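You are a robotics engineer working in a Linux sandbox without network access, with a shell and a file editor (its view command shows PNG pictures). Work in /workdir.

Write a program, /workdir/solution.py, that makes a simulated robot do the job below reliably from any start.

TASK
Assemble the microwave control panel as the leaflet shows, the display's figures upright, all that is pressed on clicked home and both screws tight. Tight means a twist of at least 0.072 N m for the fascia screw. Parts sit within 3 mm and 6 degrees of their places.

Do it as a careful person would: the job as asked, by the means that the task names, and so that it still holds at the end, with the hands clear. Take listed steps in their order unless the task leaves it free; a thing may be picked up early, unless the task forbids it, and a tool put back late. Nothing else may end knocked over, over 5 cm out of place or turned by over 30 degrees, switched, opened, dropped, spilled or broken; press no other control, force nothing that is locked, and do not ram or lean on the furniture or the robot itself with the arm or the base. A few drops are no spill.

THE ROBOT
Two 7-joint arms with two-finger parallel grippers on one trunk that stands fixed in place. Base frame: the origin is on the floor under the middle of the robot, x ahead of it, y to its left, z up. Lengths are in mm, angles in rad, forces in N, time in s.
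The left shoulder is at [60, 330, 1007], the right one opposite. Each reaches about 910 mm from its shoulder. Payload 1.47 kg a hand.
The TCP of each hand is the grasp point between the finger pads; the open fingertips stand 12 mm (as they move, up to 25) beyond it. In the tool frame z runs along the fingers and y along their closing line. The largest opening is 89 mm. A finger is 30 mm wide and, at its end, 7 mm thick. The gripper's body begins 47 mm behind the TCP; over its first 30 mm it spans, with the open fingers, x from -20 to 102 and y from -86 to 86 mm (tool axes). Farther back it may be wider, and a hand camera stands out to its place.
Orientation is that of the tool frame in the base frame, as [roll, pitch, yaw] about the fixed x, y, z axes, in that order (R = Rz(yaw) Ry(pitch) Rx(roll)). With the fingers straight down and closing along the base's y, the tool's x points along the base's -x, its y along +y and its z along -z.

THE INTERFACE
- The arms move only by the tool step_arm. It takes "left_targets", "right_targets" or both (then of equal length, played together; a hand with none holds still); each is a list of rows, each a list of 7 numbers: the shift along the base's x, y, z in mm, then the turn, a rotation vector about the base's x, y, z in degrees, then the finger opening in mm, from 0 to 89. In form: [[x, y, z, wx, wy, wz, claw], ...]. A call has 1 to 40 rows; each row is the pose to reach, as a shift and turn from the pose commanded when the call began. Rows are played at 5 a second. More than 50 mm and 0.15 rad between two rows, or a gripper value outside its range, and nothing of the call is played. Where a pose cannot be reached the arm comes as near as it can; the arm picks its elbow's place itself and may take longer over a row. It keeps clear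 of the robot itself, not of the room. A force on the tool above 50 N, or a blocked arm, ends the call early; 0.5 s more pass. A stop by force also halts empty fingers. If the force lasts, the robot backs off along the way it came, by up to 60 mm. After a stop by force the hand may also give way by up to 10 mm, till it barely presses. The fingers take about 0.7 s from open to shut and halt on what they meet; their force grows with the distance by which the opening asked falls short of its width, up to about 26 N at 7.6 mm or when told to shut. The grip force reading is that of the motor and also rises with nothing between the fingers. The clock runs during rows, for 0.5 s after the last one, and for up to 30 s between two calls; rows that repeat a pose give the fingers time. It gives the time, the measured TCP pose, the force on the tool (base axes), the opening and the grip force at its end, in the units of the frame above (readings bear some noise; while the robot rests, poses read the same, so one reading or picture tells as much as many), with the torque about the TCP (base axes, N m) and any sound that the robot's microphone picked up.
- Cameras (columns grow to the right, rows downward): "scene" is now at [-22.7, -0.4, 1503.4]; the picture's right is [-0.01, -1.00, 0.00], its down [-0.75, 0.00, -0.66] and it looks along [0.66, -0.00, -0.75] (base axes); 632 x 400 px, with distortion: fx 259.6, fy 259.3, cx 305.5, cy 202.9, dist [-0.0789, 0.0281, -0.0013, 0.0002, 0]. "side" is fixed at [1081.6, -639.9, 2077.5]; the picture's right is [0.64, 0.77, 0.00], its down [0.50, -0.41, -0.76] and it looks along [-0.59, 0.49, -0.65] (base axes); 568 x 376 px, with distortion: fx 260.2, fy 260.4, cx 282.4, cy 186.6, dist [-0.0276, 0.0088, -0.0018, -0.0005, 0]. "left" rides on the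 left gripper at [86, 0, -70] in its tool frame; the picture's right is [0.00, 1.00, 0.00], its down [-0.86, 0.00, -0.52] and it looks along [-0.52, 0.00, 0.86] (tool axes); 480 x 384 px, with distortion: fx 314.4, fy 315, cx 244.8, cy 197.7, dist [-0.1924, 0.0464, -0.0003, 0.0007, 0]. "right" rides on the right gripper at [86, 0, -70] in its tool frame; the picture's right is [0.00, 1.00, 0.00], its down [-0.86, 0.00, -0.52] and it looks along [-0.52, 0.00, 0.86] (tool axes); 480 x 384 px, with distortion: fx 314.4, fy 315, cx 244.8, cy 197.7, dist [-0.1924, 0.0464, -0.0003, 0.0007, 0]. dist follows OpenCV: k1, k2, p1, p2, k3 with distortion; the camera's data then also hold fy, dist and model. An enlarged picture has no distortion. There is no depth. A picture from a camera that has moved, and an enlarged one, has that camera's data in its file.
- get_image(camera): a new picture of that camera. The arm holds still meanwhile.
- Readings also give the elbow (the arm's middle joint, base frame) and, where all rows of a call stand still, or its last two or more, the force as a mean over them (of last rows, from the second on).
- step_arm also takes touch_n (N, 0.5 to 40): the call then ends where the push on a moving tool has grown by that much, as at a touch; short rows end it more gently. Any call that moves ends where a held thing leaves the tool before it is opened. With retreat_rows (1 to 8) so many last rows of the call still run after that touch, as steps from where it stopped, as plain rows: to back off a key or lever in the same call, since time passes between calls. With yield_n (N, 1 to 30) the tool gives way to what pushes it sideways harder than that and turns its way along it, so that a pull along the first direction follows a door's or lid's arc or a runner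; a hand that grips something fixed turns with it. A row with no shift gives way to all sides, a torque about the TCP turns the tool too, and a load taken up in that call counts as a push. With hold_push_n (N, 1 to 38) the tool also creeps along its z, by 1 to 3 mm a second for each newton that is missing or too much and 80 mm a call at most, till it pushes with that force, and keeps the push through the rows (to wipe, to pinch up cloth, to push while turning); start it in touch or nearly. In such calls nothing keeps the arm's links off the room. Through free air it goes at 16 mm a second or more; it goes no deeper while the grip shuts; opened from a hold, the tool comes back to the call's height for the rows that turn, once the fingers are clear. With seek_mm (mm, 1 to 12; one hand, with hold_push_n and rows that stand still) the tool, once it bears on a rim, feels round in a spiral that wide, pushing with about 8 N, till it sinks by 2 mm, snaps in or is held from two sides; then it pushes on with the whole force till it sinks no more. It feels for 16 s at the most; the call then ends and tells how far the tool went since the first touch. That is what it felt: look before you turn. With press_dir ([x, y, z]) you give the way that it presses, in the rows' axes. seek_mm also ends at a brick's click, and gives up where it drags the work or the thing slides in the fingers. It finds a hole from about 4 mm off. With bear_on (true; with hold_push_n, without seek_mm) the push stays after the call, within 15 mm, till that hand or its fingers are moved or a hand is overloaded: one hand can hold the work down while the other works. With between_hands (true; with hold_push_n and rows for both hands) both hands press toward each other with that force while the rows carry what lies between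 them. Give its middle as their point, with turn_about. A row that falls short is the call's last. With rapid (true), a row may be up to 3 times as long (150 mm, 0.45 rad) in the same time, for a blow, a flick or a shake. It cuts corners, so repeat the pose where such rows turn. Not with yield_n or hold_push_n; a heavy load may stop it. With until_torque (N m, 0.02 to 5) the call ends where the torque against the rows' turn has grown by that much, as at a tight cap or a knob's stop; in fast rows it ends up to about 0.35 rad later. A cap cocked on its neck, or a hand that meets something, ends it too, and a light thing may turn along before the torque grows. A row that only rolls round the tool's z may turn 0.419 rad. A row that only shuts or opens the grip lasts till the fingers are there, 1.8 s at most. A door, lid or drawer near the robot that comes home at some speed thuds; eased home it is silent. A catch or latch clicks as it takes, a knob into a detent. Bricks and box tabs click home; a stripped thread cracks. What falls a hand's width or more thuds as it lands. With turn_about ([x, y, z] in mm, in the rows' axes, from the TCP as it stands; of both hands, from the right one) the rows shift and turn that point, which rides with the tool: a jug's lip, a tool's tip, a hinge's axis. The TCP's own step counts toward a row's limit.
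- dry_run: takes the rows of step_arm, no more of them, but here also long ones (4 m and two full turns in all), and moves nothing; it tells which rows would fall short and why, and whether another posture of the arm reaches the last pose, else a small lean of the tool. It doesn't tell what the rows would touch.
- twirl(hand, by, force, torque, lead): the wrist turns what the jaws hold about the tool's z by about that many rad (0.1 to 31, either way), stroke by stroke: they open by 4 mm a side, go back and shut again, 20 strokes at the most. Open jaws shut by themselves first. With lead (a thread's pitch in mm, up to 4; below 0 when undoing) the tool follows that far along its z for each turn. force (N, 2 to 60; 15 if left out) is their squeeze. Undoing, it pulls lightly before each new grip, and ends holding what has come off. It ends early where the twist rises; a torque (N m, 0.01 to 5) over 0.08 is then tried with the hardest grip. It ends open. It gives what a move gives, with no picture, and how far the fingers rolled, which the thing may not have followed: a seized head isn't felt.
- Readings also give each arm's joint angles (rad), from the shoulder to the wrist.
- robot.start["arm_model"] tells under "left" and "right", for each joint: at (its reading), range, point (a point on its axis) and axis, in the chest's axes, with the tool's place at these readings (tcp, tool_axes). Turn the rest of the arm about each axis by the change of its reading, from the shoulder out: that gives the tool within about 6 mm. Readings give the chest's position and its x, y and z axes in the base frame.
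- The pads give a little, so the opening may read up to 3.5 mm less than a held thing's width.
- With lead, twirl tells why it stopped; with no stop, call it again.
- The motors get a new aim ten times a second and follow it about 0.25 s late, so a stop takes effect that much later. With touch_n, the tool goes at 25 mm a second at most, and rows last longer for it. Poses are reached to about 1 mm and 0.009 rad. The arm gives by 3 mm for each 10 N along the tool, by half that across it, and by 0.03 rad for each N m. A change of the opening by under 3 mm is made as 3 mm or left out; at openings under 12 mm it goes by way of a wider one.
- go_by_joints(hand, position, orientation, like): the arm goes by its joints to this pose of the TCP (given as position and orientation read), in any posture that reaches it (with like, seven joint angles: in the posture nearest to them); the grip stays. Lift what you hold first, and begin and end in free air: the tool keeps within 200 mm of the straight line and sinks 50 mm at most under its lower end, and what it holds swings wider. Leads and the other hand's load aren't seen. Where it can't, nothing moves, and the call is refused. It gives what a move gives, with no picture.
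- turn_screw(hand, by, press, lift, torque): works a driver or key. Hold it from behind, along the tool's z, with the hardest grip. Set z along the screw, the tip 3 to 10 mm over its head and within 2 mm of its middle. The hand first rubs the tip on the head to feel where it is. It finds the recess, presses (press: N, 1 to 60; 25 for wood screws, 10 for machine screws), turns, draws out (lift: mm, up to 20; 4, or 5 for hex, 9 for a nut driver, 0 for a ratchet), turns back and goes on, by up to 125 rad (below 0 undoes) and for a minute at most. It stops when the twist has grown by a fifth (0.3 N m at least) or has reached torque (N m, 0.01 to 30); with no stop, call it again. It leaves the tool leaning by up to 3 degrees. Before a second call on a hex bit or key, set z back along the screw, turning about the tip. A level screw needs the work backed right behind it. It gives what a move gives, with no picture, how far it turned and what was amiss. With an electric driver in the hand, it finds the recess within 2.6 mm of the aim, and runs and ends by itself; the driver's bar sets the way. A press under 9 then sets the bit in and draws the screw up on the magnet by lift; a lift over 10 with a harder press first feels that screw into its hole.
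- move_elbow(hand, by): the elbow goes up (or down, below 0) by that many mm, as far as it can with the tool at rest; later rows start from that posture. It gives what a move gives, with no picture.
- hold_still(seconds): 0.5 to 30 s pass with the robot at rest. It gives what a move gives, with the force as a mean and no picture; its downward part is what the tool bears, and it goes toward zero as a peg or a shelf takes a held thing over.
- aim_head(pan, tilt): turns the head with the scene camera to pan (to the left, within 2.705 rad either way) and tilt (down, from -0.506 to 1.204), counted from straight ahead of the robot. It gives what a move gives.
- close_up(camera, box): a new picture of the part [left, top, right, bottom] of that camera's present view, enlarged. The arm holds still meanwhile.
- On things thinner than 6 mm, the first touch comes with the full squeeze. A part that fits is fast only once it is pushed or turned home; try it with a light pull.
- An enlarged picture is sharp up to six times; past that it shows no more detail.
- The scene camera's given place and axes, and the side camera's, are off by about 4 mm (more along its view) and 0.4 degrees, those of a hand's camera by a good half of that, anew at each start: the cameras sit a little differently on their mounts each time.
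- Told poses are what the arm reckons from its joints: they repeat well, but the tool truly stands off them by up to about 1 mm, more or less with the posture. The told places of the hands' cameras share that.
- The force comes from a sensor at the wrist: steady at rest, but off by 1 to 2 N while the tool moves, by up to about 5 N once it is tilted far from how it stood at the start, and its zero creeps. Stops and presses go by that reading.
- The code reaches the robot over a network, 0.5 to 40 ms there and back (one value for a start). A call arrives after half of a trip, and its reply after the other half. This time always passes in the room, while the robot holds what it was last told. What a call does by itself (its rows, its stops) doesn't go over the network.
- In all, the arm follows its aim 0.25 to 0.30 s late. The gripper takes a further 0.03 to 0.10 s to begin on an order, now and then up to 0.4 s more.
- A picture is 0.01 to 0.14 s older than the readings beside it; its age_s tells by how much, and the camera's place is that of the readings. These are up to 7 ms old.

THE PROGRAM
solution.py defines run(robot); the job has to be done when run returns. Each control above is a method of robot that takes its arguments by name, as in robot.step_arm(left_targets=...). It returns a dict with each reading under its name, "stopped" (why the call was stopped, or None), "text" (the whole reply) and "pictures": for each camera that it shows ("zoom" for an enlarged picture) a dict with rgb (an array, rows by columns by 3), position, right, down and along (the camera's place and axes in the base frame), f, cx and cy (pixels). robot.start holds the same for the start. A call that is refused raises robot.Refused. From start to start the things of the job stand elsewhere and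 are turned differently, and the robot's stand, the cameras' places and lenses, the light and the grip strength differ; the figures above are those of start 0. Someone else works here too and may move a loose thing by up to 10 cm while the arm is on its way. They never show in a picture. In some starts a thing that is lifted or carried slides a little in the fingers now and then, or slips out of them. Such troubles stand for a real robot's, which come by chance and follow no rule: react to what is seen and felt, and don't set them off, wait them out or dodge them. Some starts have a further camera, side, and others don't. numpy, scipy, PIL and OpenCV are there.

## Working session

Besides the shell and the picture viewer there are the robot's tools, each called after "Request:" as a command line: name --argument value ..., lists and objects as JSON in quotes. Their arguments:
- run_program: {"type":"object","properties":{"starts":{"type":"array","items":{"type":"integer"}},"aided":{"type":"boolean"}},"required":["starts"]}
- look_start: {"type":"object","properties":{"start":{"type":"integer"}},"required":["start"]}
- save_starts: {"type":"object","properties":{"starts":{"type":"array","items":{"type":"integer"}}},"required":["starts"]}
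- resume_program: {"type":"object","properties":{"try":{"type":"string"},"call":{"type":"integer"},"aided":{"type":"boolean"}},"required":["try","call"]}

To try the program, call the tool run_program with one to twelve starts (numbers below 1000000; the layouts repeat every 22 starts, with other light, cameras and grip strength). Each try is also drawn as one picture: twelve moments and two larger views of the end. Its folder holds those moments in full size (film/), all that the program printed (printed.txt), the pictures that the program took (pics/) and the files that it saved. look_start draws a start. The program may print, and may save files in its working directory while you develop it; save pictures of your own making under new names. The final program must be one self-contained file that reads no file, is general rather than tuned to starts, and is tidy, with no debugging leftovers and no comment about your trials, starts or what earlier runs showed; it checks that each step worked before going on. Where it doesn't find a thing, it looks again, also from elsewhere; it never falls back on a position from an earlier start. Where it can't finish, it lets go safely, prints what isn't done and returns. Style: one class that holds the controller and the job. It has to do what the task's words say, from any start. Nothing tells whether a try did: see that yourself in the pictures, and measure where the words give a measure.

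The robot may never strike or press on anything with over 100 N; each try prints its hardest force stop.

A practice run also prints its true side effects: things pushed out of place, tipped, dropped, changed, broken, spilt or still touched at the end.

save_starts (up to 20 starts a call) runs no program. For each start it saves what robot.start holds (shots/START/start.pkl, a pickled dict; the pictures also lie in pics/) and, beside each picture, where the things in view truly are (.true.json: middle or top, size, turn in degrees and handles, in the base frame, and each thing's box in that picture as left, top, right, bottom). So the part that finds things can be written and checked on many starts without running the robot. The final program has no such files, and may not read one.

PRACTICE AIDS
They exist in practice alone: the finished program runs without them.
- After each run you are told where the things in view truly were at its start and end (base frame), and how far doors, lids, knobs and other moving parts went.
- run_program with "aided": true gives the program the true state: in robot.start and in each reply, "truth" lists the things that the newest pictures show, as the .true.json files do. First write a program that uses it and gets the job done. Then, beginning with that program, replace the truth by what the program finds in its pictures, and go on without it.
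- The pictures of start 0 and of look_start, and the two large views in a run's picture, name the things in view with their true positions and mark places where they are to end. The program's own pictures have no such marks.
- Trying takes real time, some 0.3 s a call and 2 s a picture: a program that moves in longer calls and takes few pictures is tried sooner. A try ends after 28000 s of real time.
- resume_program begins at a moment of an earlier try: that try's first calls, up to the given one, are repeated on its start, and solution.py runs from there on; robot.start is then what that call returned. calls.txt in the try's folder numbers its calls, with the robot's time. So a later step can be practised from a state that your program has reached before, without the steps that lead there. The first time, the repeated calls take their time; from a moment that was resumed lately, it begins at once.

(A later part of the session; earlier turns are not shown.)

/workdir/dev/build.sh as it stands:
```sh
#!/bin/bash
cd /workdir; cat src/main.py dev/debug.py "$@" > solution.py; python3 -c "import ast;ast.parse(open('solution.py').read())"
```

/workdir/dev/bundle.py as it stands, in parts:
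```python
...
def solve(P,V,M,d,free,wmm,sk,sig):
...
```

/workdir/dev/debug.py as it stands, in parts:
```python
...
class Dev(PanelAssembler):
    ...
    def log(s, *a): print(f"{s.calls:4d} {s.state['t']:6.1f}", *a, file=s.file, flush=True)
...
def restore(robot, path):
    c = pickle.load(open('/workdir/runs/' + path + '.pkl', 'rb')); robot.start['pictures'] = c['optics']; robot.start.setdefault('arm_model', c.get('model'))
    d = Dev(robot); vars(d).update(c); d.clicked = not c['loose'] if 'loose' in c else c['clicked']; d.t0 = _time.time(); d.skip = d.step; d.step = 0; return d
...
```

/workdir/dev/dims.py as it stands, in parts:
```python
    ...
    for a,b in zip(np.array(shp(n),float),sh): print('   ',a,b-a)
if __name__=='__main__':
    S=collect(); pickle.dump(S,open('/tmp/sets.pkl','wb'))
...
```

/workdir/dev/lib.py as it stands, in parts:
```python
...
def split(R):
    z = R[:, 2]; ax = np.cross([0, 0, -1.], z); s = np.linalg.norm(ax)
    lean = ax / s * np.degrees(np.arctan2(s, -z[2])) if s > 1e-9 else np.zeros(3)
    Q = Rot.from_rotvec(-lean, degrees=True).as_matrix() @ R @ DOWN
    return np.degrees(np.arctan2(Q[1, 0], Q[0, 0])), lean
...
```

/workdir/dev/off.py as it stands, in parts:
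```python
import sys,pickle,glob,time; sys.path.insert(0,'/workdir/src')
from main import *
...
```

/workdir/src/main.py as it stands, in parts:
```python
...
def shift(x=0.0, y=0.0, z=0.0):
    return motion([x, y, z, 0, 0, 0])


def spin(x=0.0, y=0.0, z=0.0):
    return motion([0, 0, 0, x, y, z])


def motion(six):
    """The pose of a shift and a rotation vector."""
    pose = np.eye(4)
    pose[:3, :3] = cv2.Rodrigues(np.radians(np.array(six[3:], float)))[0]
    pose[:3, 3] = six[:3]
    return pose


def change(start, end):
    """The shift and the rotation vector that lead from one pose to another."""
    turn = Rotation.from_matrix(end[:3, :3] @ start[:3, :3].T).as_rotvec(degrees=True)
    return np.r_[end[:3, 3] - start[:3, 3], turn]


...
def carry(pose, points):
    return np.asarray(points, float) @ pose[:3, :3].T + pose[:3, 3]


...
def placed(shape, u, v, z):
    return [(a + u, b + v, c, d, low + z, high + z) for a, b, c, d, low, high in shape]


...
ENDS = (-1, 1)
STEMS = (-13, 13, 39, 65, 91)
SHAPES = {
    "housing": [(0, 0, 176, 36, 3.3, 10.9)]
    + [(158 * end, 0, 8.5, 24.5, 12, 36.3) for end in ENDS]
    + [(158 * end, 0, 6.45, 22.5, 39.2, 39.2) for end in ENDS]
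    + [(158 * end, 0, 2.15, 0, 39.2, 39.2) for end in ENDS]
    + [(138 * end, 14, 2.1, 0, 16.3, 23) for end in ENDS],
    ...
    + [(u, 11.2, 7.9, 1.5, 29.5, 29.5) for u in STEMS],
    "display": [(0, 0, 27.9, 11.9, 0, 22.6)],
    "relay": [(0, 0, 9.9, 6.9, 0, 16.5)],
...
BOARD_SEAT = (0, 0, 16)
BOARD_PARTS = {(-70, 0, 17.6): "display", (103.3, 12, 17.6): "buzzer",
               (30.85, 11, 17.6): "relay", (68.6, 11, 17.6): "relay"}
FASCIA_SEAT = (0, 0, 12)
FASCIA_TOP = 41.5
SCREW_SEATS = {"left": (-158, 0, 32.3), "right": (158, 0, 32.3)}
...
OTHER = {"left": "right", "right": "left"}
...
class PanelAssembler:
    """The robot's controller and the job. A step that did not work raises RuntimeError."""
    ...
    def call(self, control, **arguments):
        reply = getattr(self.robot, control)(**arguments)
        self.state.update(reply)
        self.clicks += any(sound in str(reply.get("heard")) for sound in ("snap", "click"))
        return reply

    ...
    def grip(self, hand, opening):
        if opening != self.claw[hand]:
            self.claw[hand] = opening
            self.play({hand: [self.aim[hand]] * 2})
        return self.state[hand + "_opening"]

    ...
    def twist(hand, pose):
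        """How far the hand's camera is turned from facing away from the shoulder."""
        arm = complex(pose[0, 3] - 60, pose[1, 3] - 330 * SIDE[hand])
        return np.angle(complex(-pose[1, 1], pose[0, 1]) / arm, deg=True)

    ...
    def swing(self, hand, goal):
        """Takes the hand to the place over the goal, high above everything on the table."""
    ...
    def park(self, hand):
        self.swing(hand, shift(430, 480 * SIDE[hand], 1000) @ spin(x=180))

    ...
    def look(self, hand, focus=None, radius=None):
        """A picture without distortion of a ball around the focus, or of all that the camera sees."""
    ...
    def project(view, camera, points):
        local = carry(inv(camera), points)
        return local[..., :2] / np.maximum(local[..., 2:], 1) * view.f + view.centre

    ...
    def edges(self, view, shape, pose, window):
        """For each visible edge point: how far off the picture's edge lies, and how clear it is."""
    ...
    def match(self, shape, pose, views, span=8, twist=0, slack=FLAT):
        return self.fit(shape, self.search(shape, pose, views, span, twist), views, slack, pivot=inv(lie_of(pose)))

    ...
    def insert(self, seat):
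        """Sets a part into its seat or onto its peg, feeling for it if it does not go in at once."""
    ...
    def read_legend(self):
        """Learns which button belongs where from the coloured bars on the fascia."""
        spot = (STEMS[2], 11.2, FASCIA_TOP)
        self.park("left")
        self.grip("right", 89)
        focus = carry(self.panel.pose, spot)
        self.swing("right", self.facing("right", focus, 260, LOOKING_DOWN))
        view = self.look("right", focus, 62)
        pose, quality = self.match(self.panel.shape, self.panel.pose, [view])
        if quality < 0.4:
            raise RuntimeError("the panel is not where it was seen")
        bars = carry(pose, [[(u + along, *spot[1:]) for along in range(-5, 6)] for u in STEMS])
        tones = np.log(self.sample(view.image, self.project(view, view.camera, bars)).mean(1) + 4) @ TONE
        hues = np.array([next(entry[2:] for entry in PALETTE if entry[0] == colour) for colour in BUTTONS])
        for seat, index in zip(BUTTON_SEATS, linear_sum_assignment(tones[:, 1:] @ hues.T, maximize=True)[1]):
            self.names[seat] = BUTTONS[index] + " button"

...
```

```bash
cd /workdir; cat > dev/ba.py <<'E'
import sys,pickle; sys.path.insert(0,'/workdir/src')
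from main import *
np.set_printoptions(precision=2,suppress=True,linewidth=200)
A=PanelAssembler.__new__(PanelAssembler)
def load(path):
    pose,V=pickle.load(open(path,'rb'))
    for h,u,y,v in V: v.image=v.image.astype(np.float32); v.hand=h; v.u=u; v.yaw=y
    return pose,[e[3] for e in V]
def adjust(sh,pose,V,windows=(2,1.5,1.5,1,1,0.7,0.7,0.7),prior=None):
    sh=np.array(sh,float); sh0=sh.copy(); nb=len(sh)
    for v in V:
        p,_=A.match([tuple(b) for b in sh],pose,[v],4,0,(3,3,0.3,0,0,0.3)); v.pose=p
    for w in windows:
        n=6*nb+6*len(V); H=np.zeros((n,n)); G=np.zeros(n); found=[]
        for i,v in enumerate(V):
            cam,X,N,g,c=A.edges(v,sh,v.pose,w); J=np.zeros((len(X),n)); done=np.zeros(len(X),bool)
            for k,(u,vv,a,b,z0,z1) in enumerate(sh):
                d=X[:,:2]-(u,vv); on=(abs((abs(d)-(a,b)).max(1) if b else norm(d,axis=1)-a)<1e-6)&(X[:,2]>z0-1e-6)&(X[:,2]<z1+1e-6)&~done; done|=on
                t=(X[on,2]-z0)/(z1-z0) if z1>z0 else np.ones(on.sum()); Nn=N[on]; d=d[on]
                J[on,6*k:6*k+6]=np.c_[Nn[:,:2],Nn[:,0]*d[:,0]/a+(0 if b else Nn[:,1]*d[:,1]/a),Nn[:,1]*d[:,1]/b if b else 0*t,Nn[:,2]*(1-t),Nn[:,2]*t]
            piv=np.array([v.u,0,26.]); o=6*nb+6*i
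            J[:,o:o+6]=np.c_[N,np.radians(np.cross(X-piv,N))]
            W=4*c/(1+(g/(0.45*w))**2)**2; H+=(J.T*W)@J; G+=(J.T*W)@g; found.append((c*(abs(g)<.45)).mean())
            e=change(shift(*piv),inv(pose)@v.pose@shift(*piv)); s=np.array([.6,.6,.5,.1,.1,.15])
            H[o:o+6,o:o+6]+=np.diag(1/s**2); G[o:o+6]-=e/s**2
        s=np.full((nb,6),1.0) if prior is None else prior
        H[:6*nb,:6*nb]+=np.diag(1/s.ravel()**2); G[:6*nb]-=((sh-sh0)/s**2).ravel()
        x=np.linalg.solve(H,G); flat=sh[:,4]==sh[:,5]; sh+=x[:6*nb].reshape(nb,6); sh[flat,4]=sh[flat,5]
        for i,v in enumerate(V):
            piv=shift(v.u,0,26.); v.pose=v.pose@piv@motion(x[6*nb+6*i:6*nb+6*i+6])@inv(piv)
        print(w,np.mean(found).round(3))
    sd=np.sqrt(np.diag(np.linalg.inv(H))[:6*nb]).reshape(nb,6)
    for a,b,s in zip(sh0,sh,sd): print(a,b-a)
    return sh
def overlay(v,shape,pose):
    cam,P,N,g,c=A.edges(v,shape,pose,0.7); im=np.clip(v.image[:,:,::-1]*1.3,0,255).astype(np.uint8).copy()
    im=cv2.resize(im,None,fx=2,fy=2)
    for q,gi,ci in zip(A.project(v,cam,P),g,c): cv2.circle(im,tuple(((q+.5)*32-8).astype(int)),20,(0,255,0) if abs(gi)<.35 and ci>.5 else (0,0,255) if ci>.5 else (255,128,0),-1,cv2.LINE_AA,4)
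    return im
if __name__=='__main__':
    pose,V=load(sys.argv[1]); print(len(V))
    shape=SHAPES['housing']+placed(SHAPES['board'],*BOARD_SEAT)
    pose=shift(612.3,23,740)@spin(z=-83.4)
    sh=adjust(shape,pose,V)
    for v in V: print(v.hand,v.u,v.yaw,change(shift(v.u,0,26),inv(pose)@v.pose@shift(v.u,0,26)))
    pickle.dump((sh,V),open('/tmp/ba.pkl','wb'))
E
python3 dev/ba.py runs/075_start21/views.pkl
```

```text
48
2 0.782
1.5 0.884
1.5 0.909
1 0.93
1 0.935
0.7 0.949
0.7 0.95
0.7 0.946
[  0.    0.  176.   36.    3.3  10.9] [ 0.18  0.51  0.37  0.04  6.78 -0.78]
[-158.     0.     8.5   24.5   12.    36.3] [-0.21  0.47 -0.05 -0.01 -0.78 -0.98]
[158.    0.    8.5  24.5  12.   36.3] [ 0.52  0.46 -0.07 -0.04 -1.12 -0.95]
[-158.      0.      6.45   22.5    39.2    39.2 ] [-0.24  0.41  0.   -0.01 -0.83 -0.83]
[158.     0.     6.45  22.5   39.2   39.2 ] [ 0.54  0.47  0.03  0.02 -0.69 -0.69]
[-158.      0.      2.15    0.     39.2    39.2 ] [-0.22  0.42  0.05  0.   -0.84 -0.84]
[158.     0.     2.15   0.    39.2   39.2 ] [ 0.51  0.47 -0.02  0.   -0.68 -0.68]
[-138.    14.     2.1    0.    16.3   23. ] [-0.16  0.51 -0.04  0.    0.   -0.54]
[138.   14.    2.1   0.   16.3  23. ] [ 0.45  0.46 -0.05  0.    0.   -0.39]
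[  0.    0.  146.   22.   16.   17.6] [ 0.18  0.34  0.29  0.01  1.23 -0.37]
[-11.2    8.35  12.9   10.35  17.6   35.3 ] [-0.73  0.48  0.06  0.1   0.3  -0.71]
[-138.    14.     2.3    0.    17.6   17.6] [-0.06  0.11  0.01  0.   -0.02 -0.02]
[138.   14.    2.3   0.   17.6  17.6] [ 0.1   0.1  -0.08  0.   -0.07 -0.07]
[-126.     0.     6.     6.    17.6   25.6] [-0.12  0.17 -0.26 -0.26  0.   -0.58]
[126.    0.    6.    6.   17.6  25.6] [ 0.41  0.32 -0.21 -0.27  0.   -0.61]
[-126.     0.     3.     0.    25.6   50.3] [-0.1   0.21  0.03  0.   -0.12 -1.54]
[126.    0.    3.    0.   25.6  50.3] [ 0.45  0.36  0.    0.   -0.04 -1.38]
[-13.  -12.    5.    5.   17.6  21.6] [-0.99  0.2  -0.21 -0.28  0.    0.27]
[ 13.  -12.    5.    5.   17.6  21.6] [-0.87  0.2  -0.21 -0.25  0.    0.25]
[ 39.  -12.    5.    5.   17.6  21.6] [-0.81  0.21 -0.21 -0.26 -0.35  0.28]
[ 65.  -12.    5.    5.   17.6  21.6] [-0.72  0.24 -0.19 -0.27 -0.39  0.34]
[ 91.  -12.    5.    5.   17.6  21.6] [-0.65  0.24 -0.22 -0.25 -0.35  0.34]
[-13.  -12.    2.4   0.   21.6  48.2] [-0.92  0.24  0.07  0.    0.66 -0.27]
[ 13.  -12.    2.4   0.   21.6  48.2] [-0.84  0.25  0.07  0.    0.7  -0.22]
[ 39.  -12.    2.4   0.   21.6  48.2] [-0.76  0.26  0.07  0.    0.74 -0.3 ]
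[ 65.  -12.    2.4   0.   21.6  48.2] [-0.69  0.27  0.06  0.    0.8   0.07]
[ 91.  -12.    2.4   0.   21.6  48.2] [-0.63  0.3   0.04  0.    0.85  0.05]
[30.85 11.    5.3   1.8  17.6  22.6 ] [-0.66  0.39 -0.07 -0.05  1.39 -0.22]
[68.6 11.   5.3  1.8 17.6 22.6] [-0.29  0.4  -0.06 -0.04  1.46 -0.18]
[-70.    0.   15.8   1.9  17.6  22.1] [-0.1   0.28 -0.44 -0.19  1.75  1.11]
[103.3  12.    2.2   0.   17.6  22.6] [ 0.06  0.38  0.    0.    0.89 -0.27]
left -130 -90 [ 0.41  0.32 -0.3   0.12 -0.01  0.02]
left -130 -45 [ 0.21  0.47 -0.2   0.08  0.04  0.09]
left -130 0 [-0.14  0.73 -0.4   0.02  0.02  0.04]
left -130 45 [-0.31  0.98 -0.24  0.01 -0.02  0.02]
left -130 90 [-0.61  0.97 -0.31  0.01 -0.02 -0.03]
left -130 0 [ 1.07 -0.46 -0.14 -0.03 -0.04 -0.04]
left -70 -90 [ 0.29  0.65 -0.24  0.04 -0.01 -0.03]
left -70 -45 [ 0.22  0.7  -0.36  0.04  0.01  0.05]
left -70 0 [ 0.26  0.65 -0.28  0.02  0.01  0.05]
left -70 45 [-0.02  0.89 -0.11  0.02 -0.01  0.06]
left -70 90 [ 0.14  0.77 -0.36  0.03 -0.01  0.05]
left -70 0 [ 0.44 -0.35 -0.31 -0.03 -0.   -0.07]
left -5 -90 [ 0.41  0.84 -0.11  0.14 -0.01 -0.01]
left -5 -45 [ 0.35  1.07 -0.29  0.08  0.01 -0.06]
left -5 0 [ 0.38  1.02 -0.16 -0.    0.01 -0.05]
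left -5 45 [ 0.13  1.19 -0.11 -0.01 -0.04  0.04]
left -5 90 [-0.01  0.8   0.02  0.02 -0.06 -0.  ]
left -5 0 [ 0.7  -0.14 -0.06 -0.04 -0.02 -0.07]
left 50 -90 [ 0.66  1.03  0.02  0.11 -0.02 -0.06]
left 50 -45 [ 0.55  1.17 -0.04  0.05  0.03 -0.06]
left 50 0 [ 0.48  1.21 -0.04  0.    0.   -0.01]
left 50 45 [ 0.37  1.28 -0.02 -0.02 -0.05 -0.04]
left 50 90 [ 0.3   1.18 -0.04  0.03 -0.04  0.01]
left 50 0 [ 0.41  0.29  0.03 -0.03 -0.01 -0.05]
right -5 -90 [-0.21 -0.56 -0.01 -0.    0.01 -0.01]
right -5 -45 [-0.16 -0.57  0.2  -0.02  0.01 -0.05]
right -5 0 [-0.17 -0.46  0.4  -0.04  0.02 -0.02]
right -5 45 [-0.29 -0.65  0.21 -0.05  0.01 -0.06]
right -5 90 [-0.2  -0.74 -0.09 -0.07  0.01 -0.06]
right -5 0 [-0.17 -0.59 -0.02 -0.02 -0.    0.  ]
right 45 -90 [-0.3  -0.7   0.06 -0.04  0.01 -0.02]
right 45 -45 [-0.09 -0.66  0.34 -0.02 -0.   -0.03]
right 45 0 [-0.41 -0.55  0.51 -0.03  0.03 -0.01]
right 45 45 [-0.49 -0.66  0.23 -0.06  0.02 -0.01]
right 45 90 [-0.3  -0.57 -0.06 -0.03  0.01  0.  ]
right 45 0 [-0.46 -0.67 -0.03 -0.01  0.01 -0.04]
right 90 -90 [-0.41 -0.53  0.42  0.    0.02 -0.01]
right 90 -45 [-0.28 -0.54  0.46 -0.03  0.01  0.  ]
right 90 0 [-0.39 -0.39  0.57 -0.04 -0.   -0.03]
right 90 45 [-0.54 -0.58  0.5  -0.04 -0.01  0.02]
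right 90 90 [-0.34 -0.67  0.1  -0.05 -0.01 -0.  ]
right 90 0 [-0.94 -0.81 -0.02 -0.01  0.01  0.02]
right 125 -90 [-0.78 -0.34  0.13  0.    0.   -0.03]
right 125 -45 [-0.39 -0.53  0.35 -0.02 -0.   -0.02]
right 125 0 [-0.34 -0.37  0.4  -0.04  0.02 -0.08]
right 125 45 [-0.54 -0.38  0.34 -0.03 -0.02 -0.  ]
right 125 90 [-0.57 -0.39 -0.05 -0.05 -0.01 -0.03]
right 125 0 [-0.58 -0.68  0.03 -0.01  0.02  0.04]
```

```bash
cd /workdir; for r in 059_start68 059_start67; do grep -E "STEP (2|3|15|16|17) " runs/$r/log.txt; ls runs/$r/cp*.pkl | xargs -n1 basename | tr '\n' ' '; echo; done
```

```text
  33   47.3 STEP 2 lay the board in
  58   81.8 STEP 3 set a display on
 377  563.4 STEP 15 tighten the right screw
 457  716.2 STEP 16 read the buttons' colours
 461  721.3 STEP 17 set button 1 on
cp112.pkl cp139.pkl cp151.pkl cp178.pkl cp190.pkl cp243.pkl cp271.pkl cp297.pkl cp33.pkl cp377.pkl cp457.pkl cp461.pkl cp486.pkl cp513.pkl cp540.pkl cp567.pkl cp58.pkl cp594.pkl cp622.pkl cp633.pkl cp679.pkl cp691.pkl cp85.pkl 
  33   45.0 STEP 2 lay the board in
  58   77.5 STEP 3 set a display on
 377  552.6 STEP 15 tighten the right screw
 457  716.1 STEP 16 read the buttons' colours
 461  721.0 STEP 17 set button 1 on
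cp112.pkl cp139.pkl cp151.pkl cp178.pkl cp190.pkl cp243.pkl cp271.pkl cp297.pkl cp33.pkl cp377.pkl cp457.pkl cp461.pkl cp486.pkl cp514.pkl cp571.pkl cp58.pkl cp679.pkl cp85.pkl 
```

```bash
cd /workdir; cat > /tmp/e2.py <<'E'
def _collect(s,z):
    out=[]
    for hand,us in (('left',(-140,-70,-5,50)),('right',(-5,45,90,140))):
        s.park(OTHER[hand]); s.grip(hand,89)
        for u in us:
            focus=carry(s.panel.pose,(u,0,z))
            for yaw,lean in ((-90,0),(-45,0),(0,0),(45,0),(90,0),(0,-28)):
                goal=shift(*focus)@spin(y=lean)@spin(z=yaw)@spin(x=180)@shift(z=-115)
                if abs(s.twist(hand,goal))>135: continue
                try: s.swing(hand,goal)
                except Exception as e: continue
                s.call('hold_still',seconds=0.5)
                v=s.look(hand,focus,40); v.image=v.image.astype(np.float16); out.append((hand,u,yaw,v))
    pickle.dump((s.panel.pose,out),open('views.pkl','wb'))
def run(robot):
    if robot.start['t']<200: _collect(restore(robot,'059_start68/cp58'),26)
    else: _collect(restore(robot,'059_start67/cp457'),38)
E
dev/build.sh /tmp/e2.py
```

```text
(no output)
```

Request:
resume_program --try "059_start68" --call 58

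```text
start 68: the program ran to its end; ended at 233 s after 148 calls; force stops 0; side effects: none; picture: runs/076_start68/film.png
truly, at the start (base frame, mm): panel housing middle [600.0, 33.0, 759.0], turned -97.0 degrees; panel circuit board middle [718.0, 22.0, 768.0], turned -87.0 degrees; panel fascia middle [824.0, -54.0, 755.0], turned -93.0 degrees; display module middle [612.0, 344.0, 751.0], turned -100.0 degrees; plug-in relay middle [732.0, 206.0, 748.0], turned -79.0 degrees; plug-in relay middle [567.0, 387.0, 748.0], turned -124.0 degrees; buzzer middle [678.0, 403.0, 747.0], turned -108.0 degrees; blue panel button middle [550.0, -195.0, 746.0], turned -95.0 degrees; yellow panel button middle [611.0, -199.0, 746.0], turned -116.0 degrees; white panel button middle [664.0, -299.0, 746.0], turned -104.0 degrees; red panel button middle [653.0, -211.0, 746.0], turned -93.0 degrees; green panel button middle [592.0, -273.0, 746.0], turned -109.0 degrees; panel knob middle [676.0, 345.0, 748.0], turned -118.0 degrees; panel knob middle [743.0, 299.0, 748.0], turned -100.0 degrees; fascia screw middle [704.0, -194.0, 757.0], turned -75.0 degrees; fascia screw middle [713.0, -228.0, 757.0], turned -75.0 degrees
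truly, at the end (base frame, mm): panel housing middle [600.0, 33.0, 759.0], turned -97.0 degrees; panel circuit board middle [600.0, 33.0, 774.0], turned -97.0 degrees; panel fascia middle [824.0, -54.0, 755.0], turned -93.0 degrees; display module middle [612.0, 344.0, 751.0], turned -100.0 degrees; plug-in relay middle [732.0, 206.0, 748.0], turned -79.0 degrees; plug-in relay middle [567.0, 387.0, 748.0], turned -124.0 degrees; buzzer middle [678.0, 403.0, 747.0], turned -108.0 degrees; blue panel button middle [550.0, -195.0, 746.0], turned -95.0 degrees; yellow panel button middle [611.0, -199.0, 746.0], turned -116.0 degrees; white panel button middle [664.0, -299.0, 746.0], turned -104.0 degrees; red panel button middle [653.0, -211.0, 746.0], turned -93.0 degrees; green panel button middle [592.0, -273.0, 746.0], turned -109.0 degrees; panel knob middle [676.0, 345.0, 748.0], turned -118.0 degrees; panel knob middle [743.0, 299.0, 748.0], turned -100.0 degrees; fascia screw middle [704.0, -194.0, 757.0], turned -75.0 degrees; fascia screw middle [713.0, -228.0, 757.0], turned -75.0 degrees
```

Request:
resume_program --try "059_start67" --call 457

```text
start 67: the program ran to its end; ended at 871 s after 149 calls; force stops 0; side effects: none; picture: runs/077_start67/film.png
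truly, at the start (base frame, mm): panel housing middle [643.0, 70.0, 759.0], turned -85.0 degrees; panel circuit board middle [740.0, 50.0, 768.0], turned -90.0 degrees; panel fascia middle [822.0, 78.0, 755.0], turned -94.0 degrees; display module middle [610.0, 300.0, 751.0], turned -63.0 degrees; plug-in relay middle [678.0, 282.0, 748.0], turned -82.0 degrees; plug-in relay middle [628.0, 366.0, 748.0], turned -71.0 degrees; buzzer middle [603.0, 447.0, 747.0], turned -50.0 degrees; blue panel button middle [741.0, -251.0, 746.0], turned -63.0 degrees; yellow panel button middle [564.0, -164.0, 746.0], turned -86.0 degrees; white panel button middle [602.0, -272.0, 746.0], turned -88.0 degrees; red panel button middle [707.0, -153.0, 746.0], turned -95.0 degrees; green panel button middle [719.0, -193.0, 746.0], turned -88.0 degrees; panel knob middle [719.0, 332.0, 748.0], turned -116.0 degrees; panel knob middle [774.0, 387.0, 748.0], turned -104.0 degrees; fascia screw middle [777.0, -156.0, 757.0], turned -98.0 degrees; fascia screw middle [772.0, -192.0, 757.0], turned -98.0 degrees
truly, at the end (base frame, mm): panel housing middle [642.0, 71.0, 759.0], turned -85.0 degrees; panel circuit board middle [642.0, 71.0, 774.0], turned -85.0 degrees; panel fascia middle [642.0, 72.0, 767.0], turned -85.0 degrees; display module middle [635.0, 141.0, 770.0], turned -85.0 degrees; plug-in relay middle [659.0, 4.0, 767.0], turned -85.0 degrees; plug-in relay middle [656.0, 42.0, 767.0], turned -85.0 degrees; buzzer middle [663.0, -30.0, 765.0], turned -45.0 degrees; blue panel button middle [741.0, -251.0, 746.0], turned -63.0 degrees; yellow panel button middle [564.0, -164.0, 746.0], turned -86.0 degrees; white panel button middle [602.0, -272.0, 746.0], turned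 -88.0 degrees; red panel button middle [707.0, -153.0, 746.0], turned -95.0 degrees; green panel button middle [719.0, -193.0, 746.0], turned -88.0 degrees; panel knob middle [719.0, 332.0, 748.0], turned -116.0 degrees; panel knob middle [774.0, 387.0, 748.0], turned -104.0 degrees; fascia screw middle [657.0, -86.0, 777.0], turned -115.0 degrees; board rest middle [740.0, 50.0, 745.0], turned -90.0 degrees
```

```bash
cd /workdir; cat > /tmp/t.py <<'E'
import sys; sys.path.insert(0,'/workdir/dev')
from ba import *
pose,V=load('runs/076_start68/views.pkl')
shape=SHAPES['housing']+placed(SHAPES['board'],*BOARD_SEAT)
pose[2,3]=739.6
sh=adjust(shape,pose,V)
pickle.dump((sh,V),open('/tmp/ba2.pkl','wb'))
pose,V=load('runs/077_start67/views.pkl')
pose[2,3]=740.3
shape=SHAPES['housing'][:1]+[b for b in placed(SHAPES['board'],*BOARD_SEAT) if b[5]>45]+placed(SHAPES['display'],-70,0,17.6)+placed(SHAPES['fascia'],*FASCIA_SEAT)+[b for s in SCREW_SEATS.values() for b in placed(SHAPES['screw'],*s)[:1]]
shape=[b if b[4]<49 or b[2]!=4.4 else b for b in shape]
shape=[(b[0],b[1],b[2],b[3],b[4]-4.8,b[5]-4.8) if b[2]==4.4 else b for b in shape]
sh=adjust(shape,pose,V)
pickle.dump((sh,V),open('/tmp/ba3.pkl','wb'))
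cv2.imwrite('/tmp/m.png',np.vstack([np.hstack([overlay(V[i],sh,V[i].pose) for i in r]) for r in ((2,14),(38,44))]))
E
python3 /tmp/t.py
```

```text
2 0.769
1.5 0.876
1.5 0.905
1 0.933
1 0.938
0.7 0.949
0.7 0.951
0.7 0.952
[  0.    0.  176.   36.    3.3  10.9] [ 0.31  0.27  0.42  0.1   7.11 -0.44]
[-158.     0.     8.5   24.5   12.    36.3] [-0.08  0.37 -0.05 -0.04 -0.25 -0.59]
[158.    0.    8.5  24.5  12.   36.3] [ 0.65  0.29 -0.04  0.04 -0.41 -0.53]
[-158.      0.      6.45   22.5    39.2    39.2 ] [-0.07  0.38 -0.   -0.01 -0.3  -0.3 ]
[158.     0.     6.45  22.5   39.2   39.2 ] [ 0.66  0.28  0.03  0.03 -0.2  -0.2 ]
[-158.      0.      2.15    0.     39.2    39.2 ] [-0.06  0.39  0.03  0.   -0.36 -0.36]
[158.     0.     2.15   0.    39.2   39.2 ] [ 0.65  0.27  0.05  0.   -0.3  -0.3 ]
[-138.    14.     2.1    0.    16.3   23. ] [-0.03  0.33 -0.05  0.    0.   -0.06]
[138.   14.    2.1   0.   16.3  23. ] [ 0.56  0.33 -0.01  0.    0.   -0.27]
[  0.    0.  146.   22.   16.   17.6] [ 0.36 -0.15  0.3   0.04  1.59 -0.01]
[-11.2    8.35  12.9   10.35  17.6   35.3 ] [-0.69  0.07  0.03  0.08  0.69 -0.26]
[-138.    14.     2.3    0.    17.6   17.6] [0. 0. 0. 0. 0. 0.]
[138.   14.    2.3   0.   17.6  17.6] [0. 0. 0. 0. 0. 0.]
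[-126.     0.     6.     6.    17.6   25.6] [ 0.06 -0.2  -0.25 -0.23  0.   -0.2 ]
[126.    0.    6.    6.   17.6  25.6] [ 0.56 -0.22 -0.19 -0.23  0.   -0.19]
[-126.     0.     3.     0.    25.6   50.3] [ 0.08 -0.05  0.01  0.    0.33 -1.07]
[126.    0.    3.    0.   25.6  50.3] [ 0.6  -0.12  0.02  0.    0.33 -1.09]
[-13.  -12.    5.    5.   17.6  21.6] [-0.93 -0.28 -0.18 -0.24  0.    0.74]
[ 13.  -12.    5.    5.   17.6  21.6] [-0.84 -0.29 -0.19 -0.22  0.    0.67]
[ 39.  -12.    5.    5.   17.6  21.6] [-0.77 -0.29 -0.18 -0.24  0.    0.68]
[ 65.  -12.    5.    5.   17.6  21.6] [-0.68 -0.31 -0.18 -0.24  0.    0.66]
[ 91.  -12.    5.    5.   17.6  21.6] [-0.59 -0.29 -0.17 -0.23  0.    0.68]
[-13.  -12.    2.4   0.   21.6  48.2] [-0.89 -0.13  0.09  0.    1.17  0.15]
[ 13.  -12.    2.4   0.   21.6  48.2] [-0.81 -0.13  0.09  0.    1.19  0.25]
[ 39.  -12.    2.4   0.   21.6  48.2] [-0.73 -0.15  0.09  0.    1.17  0.19]
[ 65.  -12.    2.4   0.   21.6  48.2] [-0.64 -0.15  0.09  0.    1.19  0.03]
[ 91.  -12.    2.4   0.   21.6  48.2] [-0.56 -0.16  0.09  0.    1.17  0.19]
[30.85 11.    5.3   1.8  17.6  22.6 ] [-0.63 -0.04 -0.07 -0.07  1.68  0.16]
[68.6 11.   5.3  1.8 17.6 22.6] [-0.23 -0.04 -0.08 -0.07  1.64  0.15]
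[-70.    0.   15.8   1.9  17.6  22.1] [ 0.01 -0.09 -0.56 -0.17  2.33  1.63]
[103.3  12.    2.2   0.   17.6  22.6] [ 0.19 -0.08 -0.02  0.    0.    0.08]
2 0.752
1.5 0.856
1.5 0.869
1 0.901
1 0.907
0.7 0.926
0.7 0.929
0.7 0.928
[  0.    0.  176.   36.    3.3  10.9] [ 0.99  0.33 -0.16 -0.41  2.51  2.5 ]
[-126.     0.     3.     0.    25.6   50.3] [ 0.83  0.09  0.09  0.    0.   -0.42]
[126.    0.    3.    0.   25.6  50.3] [ 1.23 -0.01  0.12  0.    0.   -0.72]
[-13.  -12.    2.4   0.   21.6  48.2] [0.01 0.01 0.18 0.   0.   0.55]
[ 13.  -12.    2.4   0.   21.6  48.2] [ 0.05 -0.01  0.19  0.    0.    0.49]
[ 39.  -12.    2.4   0.   21.6  48.2] [ 0.13 -0.    0.2   0.    0.    0.46]
[ 65.  -12.    2.4   0.   21.6  48.2] [0.15 0.01 0.18 0.   0.   0.51]
[ 91.  -12.    2.4   0.   21.6  48.2] [ 0.23 -0.01  0.2   0.    0.    0.44]
[-70.    0.   27.9  11.9  17.6  40.2] [0. 0. 0. 0. 0. 0.]
[  0.    0.  170.   28.   12.   41.5] [0.55 0.2  0.36 0.11 1.37 0.55]
[-70.    0.   29.1  13.1  41.5  41.5] [0.37 0.17 0.19 0.17 0.57 0.57]
[-158.     0.     2.6    0.    41.5   41.5] [0. 0. 0. 0. 0. 0.]
[158.    0.    2.6   0.   41.5  41.5] [0. 0. 0. 0. 0. 0.]
[-126.      0.      3.95    0.     41.5    41.5 ] [0.29 0.14 0.28 0.   0.53 0.53]
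[126.     0.     3.95   0.    41.5   41.5 ] [0.77 0.21 0.23 0.   0.6  0.6 ]
[-13.   -12.     3.46   0.    41.5   41.5 ] [-0.52  0.16  0.23  0.    0.6   0.6 ]
[ 13.   -12.     3.46   0.    41.5   41.5 ] [-0.46  0.18  0.23  0.    0.63  0.63]
[ 39.   -12.     3.46   0.    41.5   41.5 ] [-0.41  0.2   0.22  0.    0.62  0.62]
[ 65.   -12.     3.46   0.    41.5   41.5 ] [-0.36  0.21  0.21  0.    0.61  0.61]
[ 91.   -12.     3.46   0.    41.5   41.5 ] [-0.32  0.24  0.21  0.    0.66  0.66]
[-13.   11.2   7.9   1.5  41.5  41.5] [-0.46  0.02  0.08  0.04  0.94  0.94]
[13.  11.2  7.9  1.5 41.5 41.5] [-0.36  0.04  0.26  0.06  0.95  0.95]
[39.  11.2  7.9  1.5 41.5 41.5] [-0.48  0.06  0.13  0.06  0.72  0.72]
[65.  11.2  7.9  1.5 41.5 41.5] [-0.3   0.07  0.07  0.03  0.9   0.9 ]
[91.  11.2  7.9  1.5 41.5 41.5] [-0.28  0.09  0.28  0.04  0.92  0.92]
[-158.     0.     4.4    0.    41.5   44.3] [ 0.38 -0.03 -0.43  0.    0.    1.11]
[158.    0.    4.4   0.   41.5  44.3] [ 0.71  0.02 -0.36  0.    0.    0.32]
```

View /tmp/m.png

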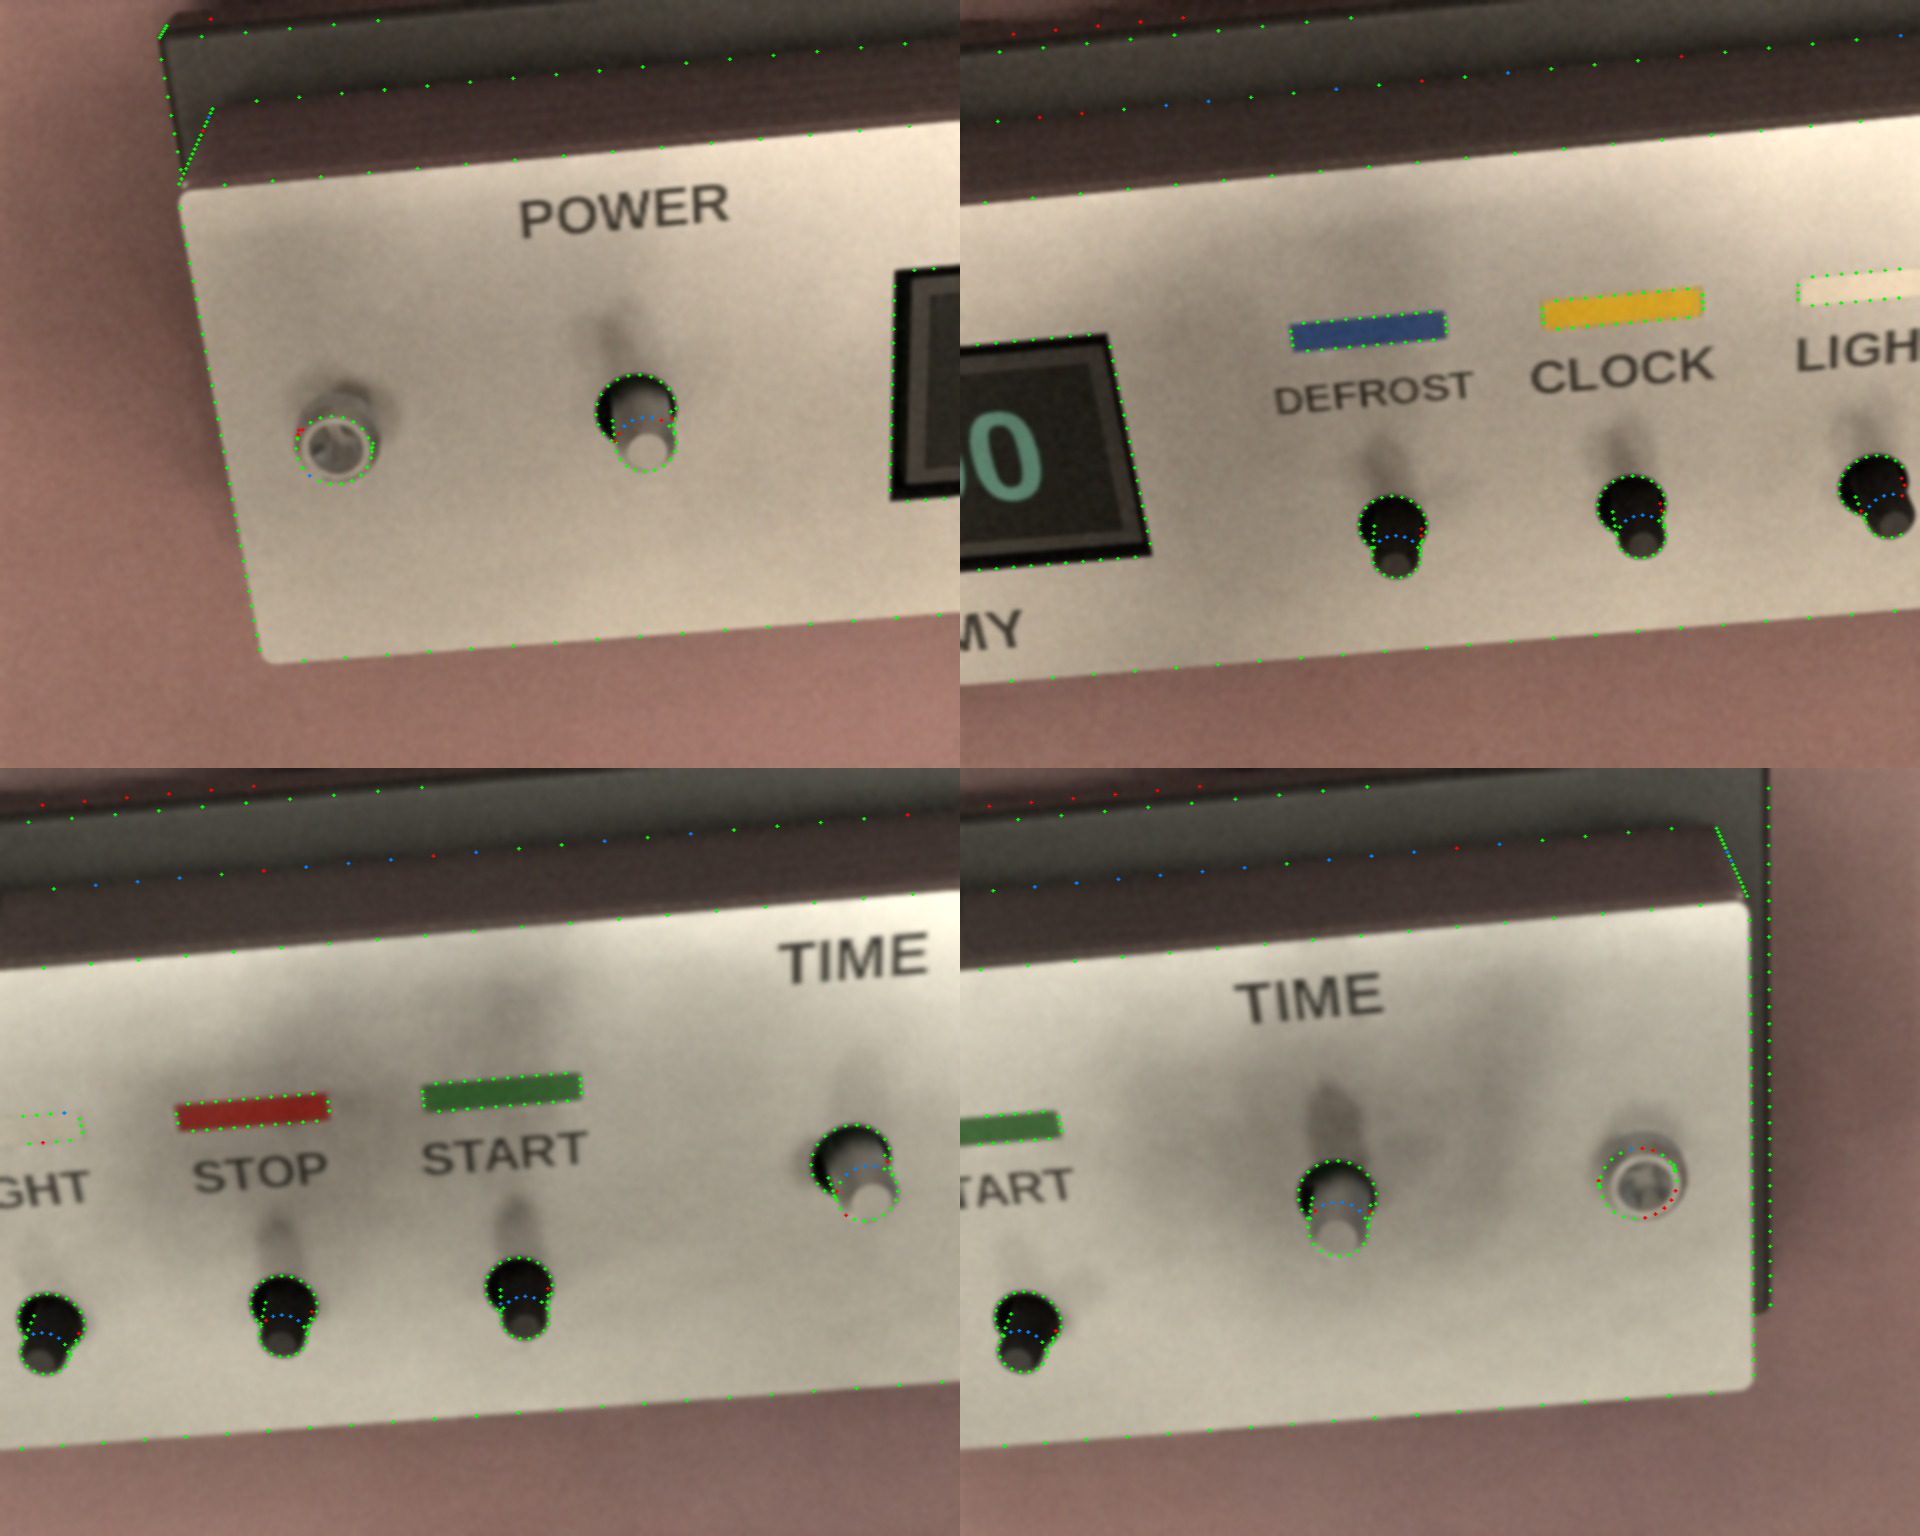

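```bash
cd /workdir; python3 - <<'E'
s=open('src/main.py').read()
a=s.index('STEMS = (-13'); b=s.index('    "display": [(0, 0, 27.9')
s=s[:a]+'''STEMS = (-14, 12, 38, 64, 90)
SHAPES = {
    "housing": [(0, 0, 176, 36, 3.3, 10.6)]
    + [(158 * end, 0, 8.45, 24.5, 11.7, 35.8) for end in ENDS]
    + [(158 * end, 0, 6.45, 22.5, 38.9, 38.9) for end in ENDS]
    + [(158 * end, 0, 2.15, 0, 38.9, 38.9) for end in ENDS]
    + [(138 * end, 14, 2.1, 0, 16.3, 22.9) for end in ENDS],
    "board": [(0, 0, 146, 22, 0, 1.6), (-12.1, 8.5, 12.9, 10.45, 2.2, 19)]
    + [(138 * end, 14, 2.3, 0, 1.6, 1.6) for end in ENDS]
    + [(126 * end, 0, 5.8, 5.8, 1.6, 9.4) for end in ENDS]
    + [(126 * end, 0, 3, 0, 9.9, 33.2) for end in ENDS]
    + [(u, -12, 4.8, 4.8, 1.6, 6.3) for u in STEMS]
    + [(u, -12, 2.5, 0, 6.8, 32.3) for u in STEMS]
    + [(u, 11, 5.2, 1.75, 3.2, 6.75) for u in (30, 68)]
    + [(-70, 0, 15.3, 1.75, 3.6, 7.65), (103, 12, 2.2, 0, 2.4, 6.7)],
    "fascia": [(0, 0, 170, 28, 0, 29.7), (-70, 0, 29.2, 13.2, 29.7, 29.7)]
    + [(158 * end, 0, 2.7, 0, 29.7, 29.7) for end in ENDS]
    + [(126 * end, 0, 4.15, 0, 29.7, 29.7) for end in ENDS]
    + [(u, -12, 3.65, 0, 29.7, 29.7) for u in STEMS]
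    + [(u, 11.1, 8, 1.55, 29.7, 29.7) for u in STEMS],
'''+s[b:]
s=s.replace('''BOARD_PARTS = {(-70, 0, 17.6): "display", (103.3, 12, 17.6): "buzzer",
               (30.85, 11, 17.6): "relay", (68.6, 11, 17.6): "relay"}''','''BOARD_PARTS = {(-70, 0, 17.6): "display", (103, 12, 17.6): "buzzer", (30, 11, 17.6): "relay", (68, 11, 17.6): "relay"}''')
s=s.replace('FASCIA_TOP = 41.5','FASCIA_TOP = 41.7').replace('(STEMS[2], 11.2, FASCIA_TOP)','(STEMS[2], 11.1, FASCIA_TOP)')
open('src/main.py','w').write(s)
E
cat > /tmp/t.py <<'E'
import sys,pickle; sys.path.insert(0,'src')
from main import *
np.set_printoptions(precision=2,suppress=True)
P=PanelAssembler.__new__(PanelAssembler)
base=SHAPES['housing']+placed(SHAPES['board'],*BOARD_SEAT)
for n,seat,shape in ((11,(0,0,0),SHAPES['board']),(15,(0,0,16),SHAPES['housing']),(24,(-70,0,17.6),base),(35,(103,12,17.6),base)):
    _,pose,views,a,k,truth=pickle.load(open(f'runs/074_start21/m0{n}.pkl','rb'))
    for v in views: v.image=v.image.astype(np.float32)
    H=len(SHAPES['housing'])
    for name,sh in (('all',shape),('board',shape[H:]),('housing',shape[:H]))[:1+2*(n>20)]:
        for h in (0,-2.5,2.5):
            p,q=P.match(sh,shift(z=h)@pose,views,8,3)
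            print(n,name,h,round(q,2),p[:3,3],carry(p,seat))
E
python3 /tmp/t.py
```

```text
11 all 0 0.74 [730.1   53.29 749.64] [730.1   53.29 749.64]
11 all -2.5 0.74 [730.09  53.29 749.62] [730.09  53.29 749.62]
11 all 2.5 0.74 [730.1   53.29 749.66] [730.1   53.29 749.66]
15 all 0 0.92 [614.18  23.25 740.  ] [614.18  23.25 756.  ]
15 all -2.5 0.68 [612.72  25.08 737.12] [612.72  25.08 753.12]
15 all 2.5 0.91 [614.19  23.25 740.02] [614.19  23.25 756.02]
24 all 0 0.87 [613.14  22.68 739.63] [605.21  92.23 757.23]
24 all -2.5 0.88 [613.13  22.68 739.61] [605.2   92.23 757.21]
24 all 2.5 0.87 [613.14  22.68 739.68] [605.22  92.23 757.28]
24 board 0 0.88 [613.07  22.67 739.67] [605.1   92.22 757.27]
24 board -2.5 0.88 [613.07  22.68 739.63] [605.1   92.22 757.23]
24 board 2.5 0.88 [613.08  22.67 739.71] [605.11  92.21 757.31]
24 housing 0 0.71 [612.02  23.04 739.19] [604.73  92.66 756.79]
24 housing -2.5 0.71 [612.05  23.12 738.91] [604.7   92.74 756.51]
24 housing 2.5 0.7 [612.03  22.89 739.32] [604.79  92.51 756.92]
35 all 0 0.89 [614.82  22.41 740.37] [638.29 -78.59 757.97]
35 all -2.5 0.88 [614.82  22.41 740.35] [638.28 -78.59 757.95]
35 all 2.5 0.88 [614.83  22.41 740.39] [638.3  -78.59 757.99]
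35 board 0 0.84 [614.51  22.55 739.72] [637.9  -78.48 757.32]
35 board -2.5 0.84 [614.5   22.55 739.68] [637.89 -78.48 757.28]
35 board 2.5 0.84 [614.52  22.54 739.75] [637.92 -78.48 757.35]
35 housing 0 0.73 [613.03  21.5  738.68] [637.12 -79.36 756.28]
35 housing -2.5 0.74 [613.03  21.48 738.62] [637.11 -79.38 756.22]
35 housing 2.5 0.82 [614.55  21.91 739.54] [637.99 -79.1  757.14]
```

```bash
cd /workdir; cat > dev/pc.py <<'E'
import glob,cv2,numpy as np,sys
def pics(run,lo,hi):
    calls=[int(l.split()[0]) for l in open(f'runs/{run}/calls.txt') if 'close_up' in l]
    fs=sorted(glob.glob(f'runs/{run}/pics/*_zoom.png'),key=lambda f:int(f.split('/')[-1].split('_')[0])); ims=[]
    for c,f in zip(calls,fs):
        if lo<=c<=hi:
            im=cv2.resize(cv2.imread(f),(300,240)); cv2.putText(im,f'{run[-2:]}:{c}',(5,20),0,0.6,(0,255,255),2); ims.append(im)
    return ims
if __name__=='__main__':
    ims=[]
    for a in sys.argv[1:]:
        r,lo,hi=a.split(':'); ims+=pics(r,int(lo),int(hi))
        while len(ims)%6: ims.append(0*ims[0])
    cv2.imwrite('/tmp/m.png',np.vstack([np.hstack(ims[i:i+6]) for i in range(0,len(ims),6)]))
E
python3 dev/pc.py 070_start15:60:92 070_start16:60:92
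python3 - <<'E'
import glob,re,collections,numpy as np
rows=collections.defaultdict(list)
for f in sorted(glob.glob('runs/0[56]*/log.txt')):
    for blk in re.split(r'(?=STEP \d+ )',open(f).read())[1:]:
        what=re.match(r'STEP (\d+) (.*)',blk).group(2)
        if what.startswith('click'):
            for l in re.findall(r'lower err \[([^\]]*)\]',blk): rows[re.sub(r'\d','',what)].append(float(l.split()[2]))
for k,v in rows.items(): print(k,len(v),np.percentile(v,[0,5,50,95,100]).round(1))
E
grep -h HEARD runs/0[56]*/log.txt | awk '{$1="";$2="";print}' | sort | uniq -c
```

```text
click a buzzer home 20 [-2.2 -1.2  0.   1.4  1.4]
click a relay home 59 [-0.9 -0.6  0.7  3.3 13.1]
click knob  home 54 [-2.3 -1.7 -0.4  1.   1.6]
click button  home 19 [-1.9 -1.8  1.2  2.1  2.8]
    310   HEARD snap
     11   HEARD thud
```

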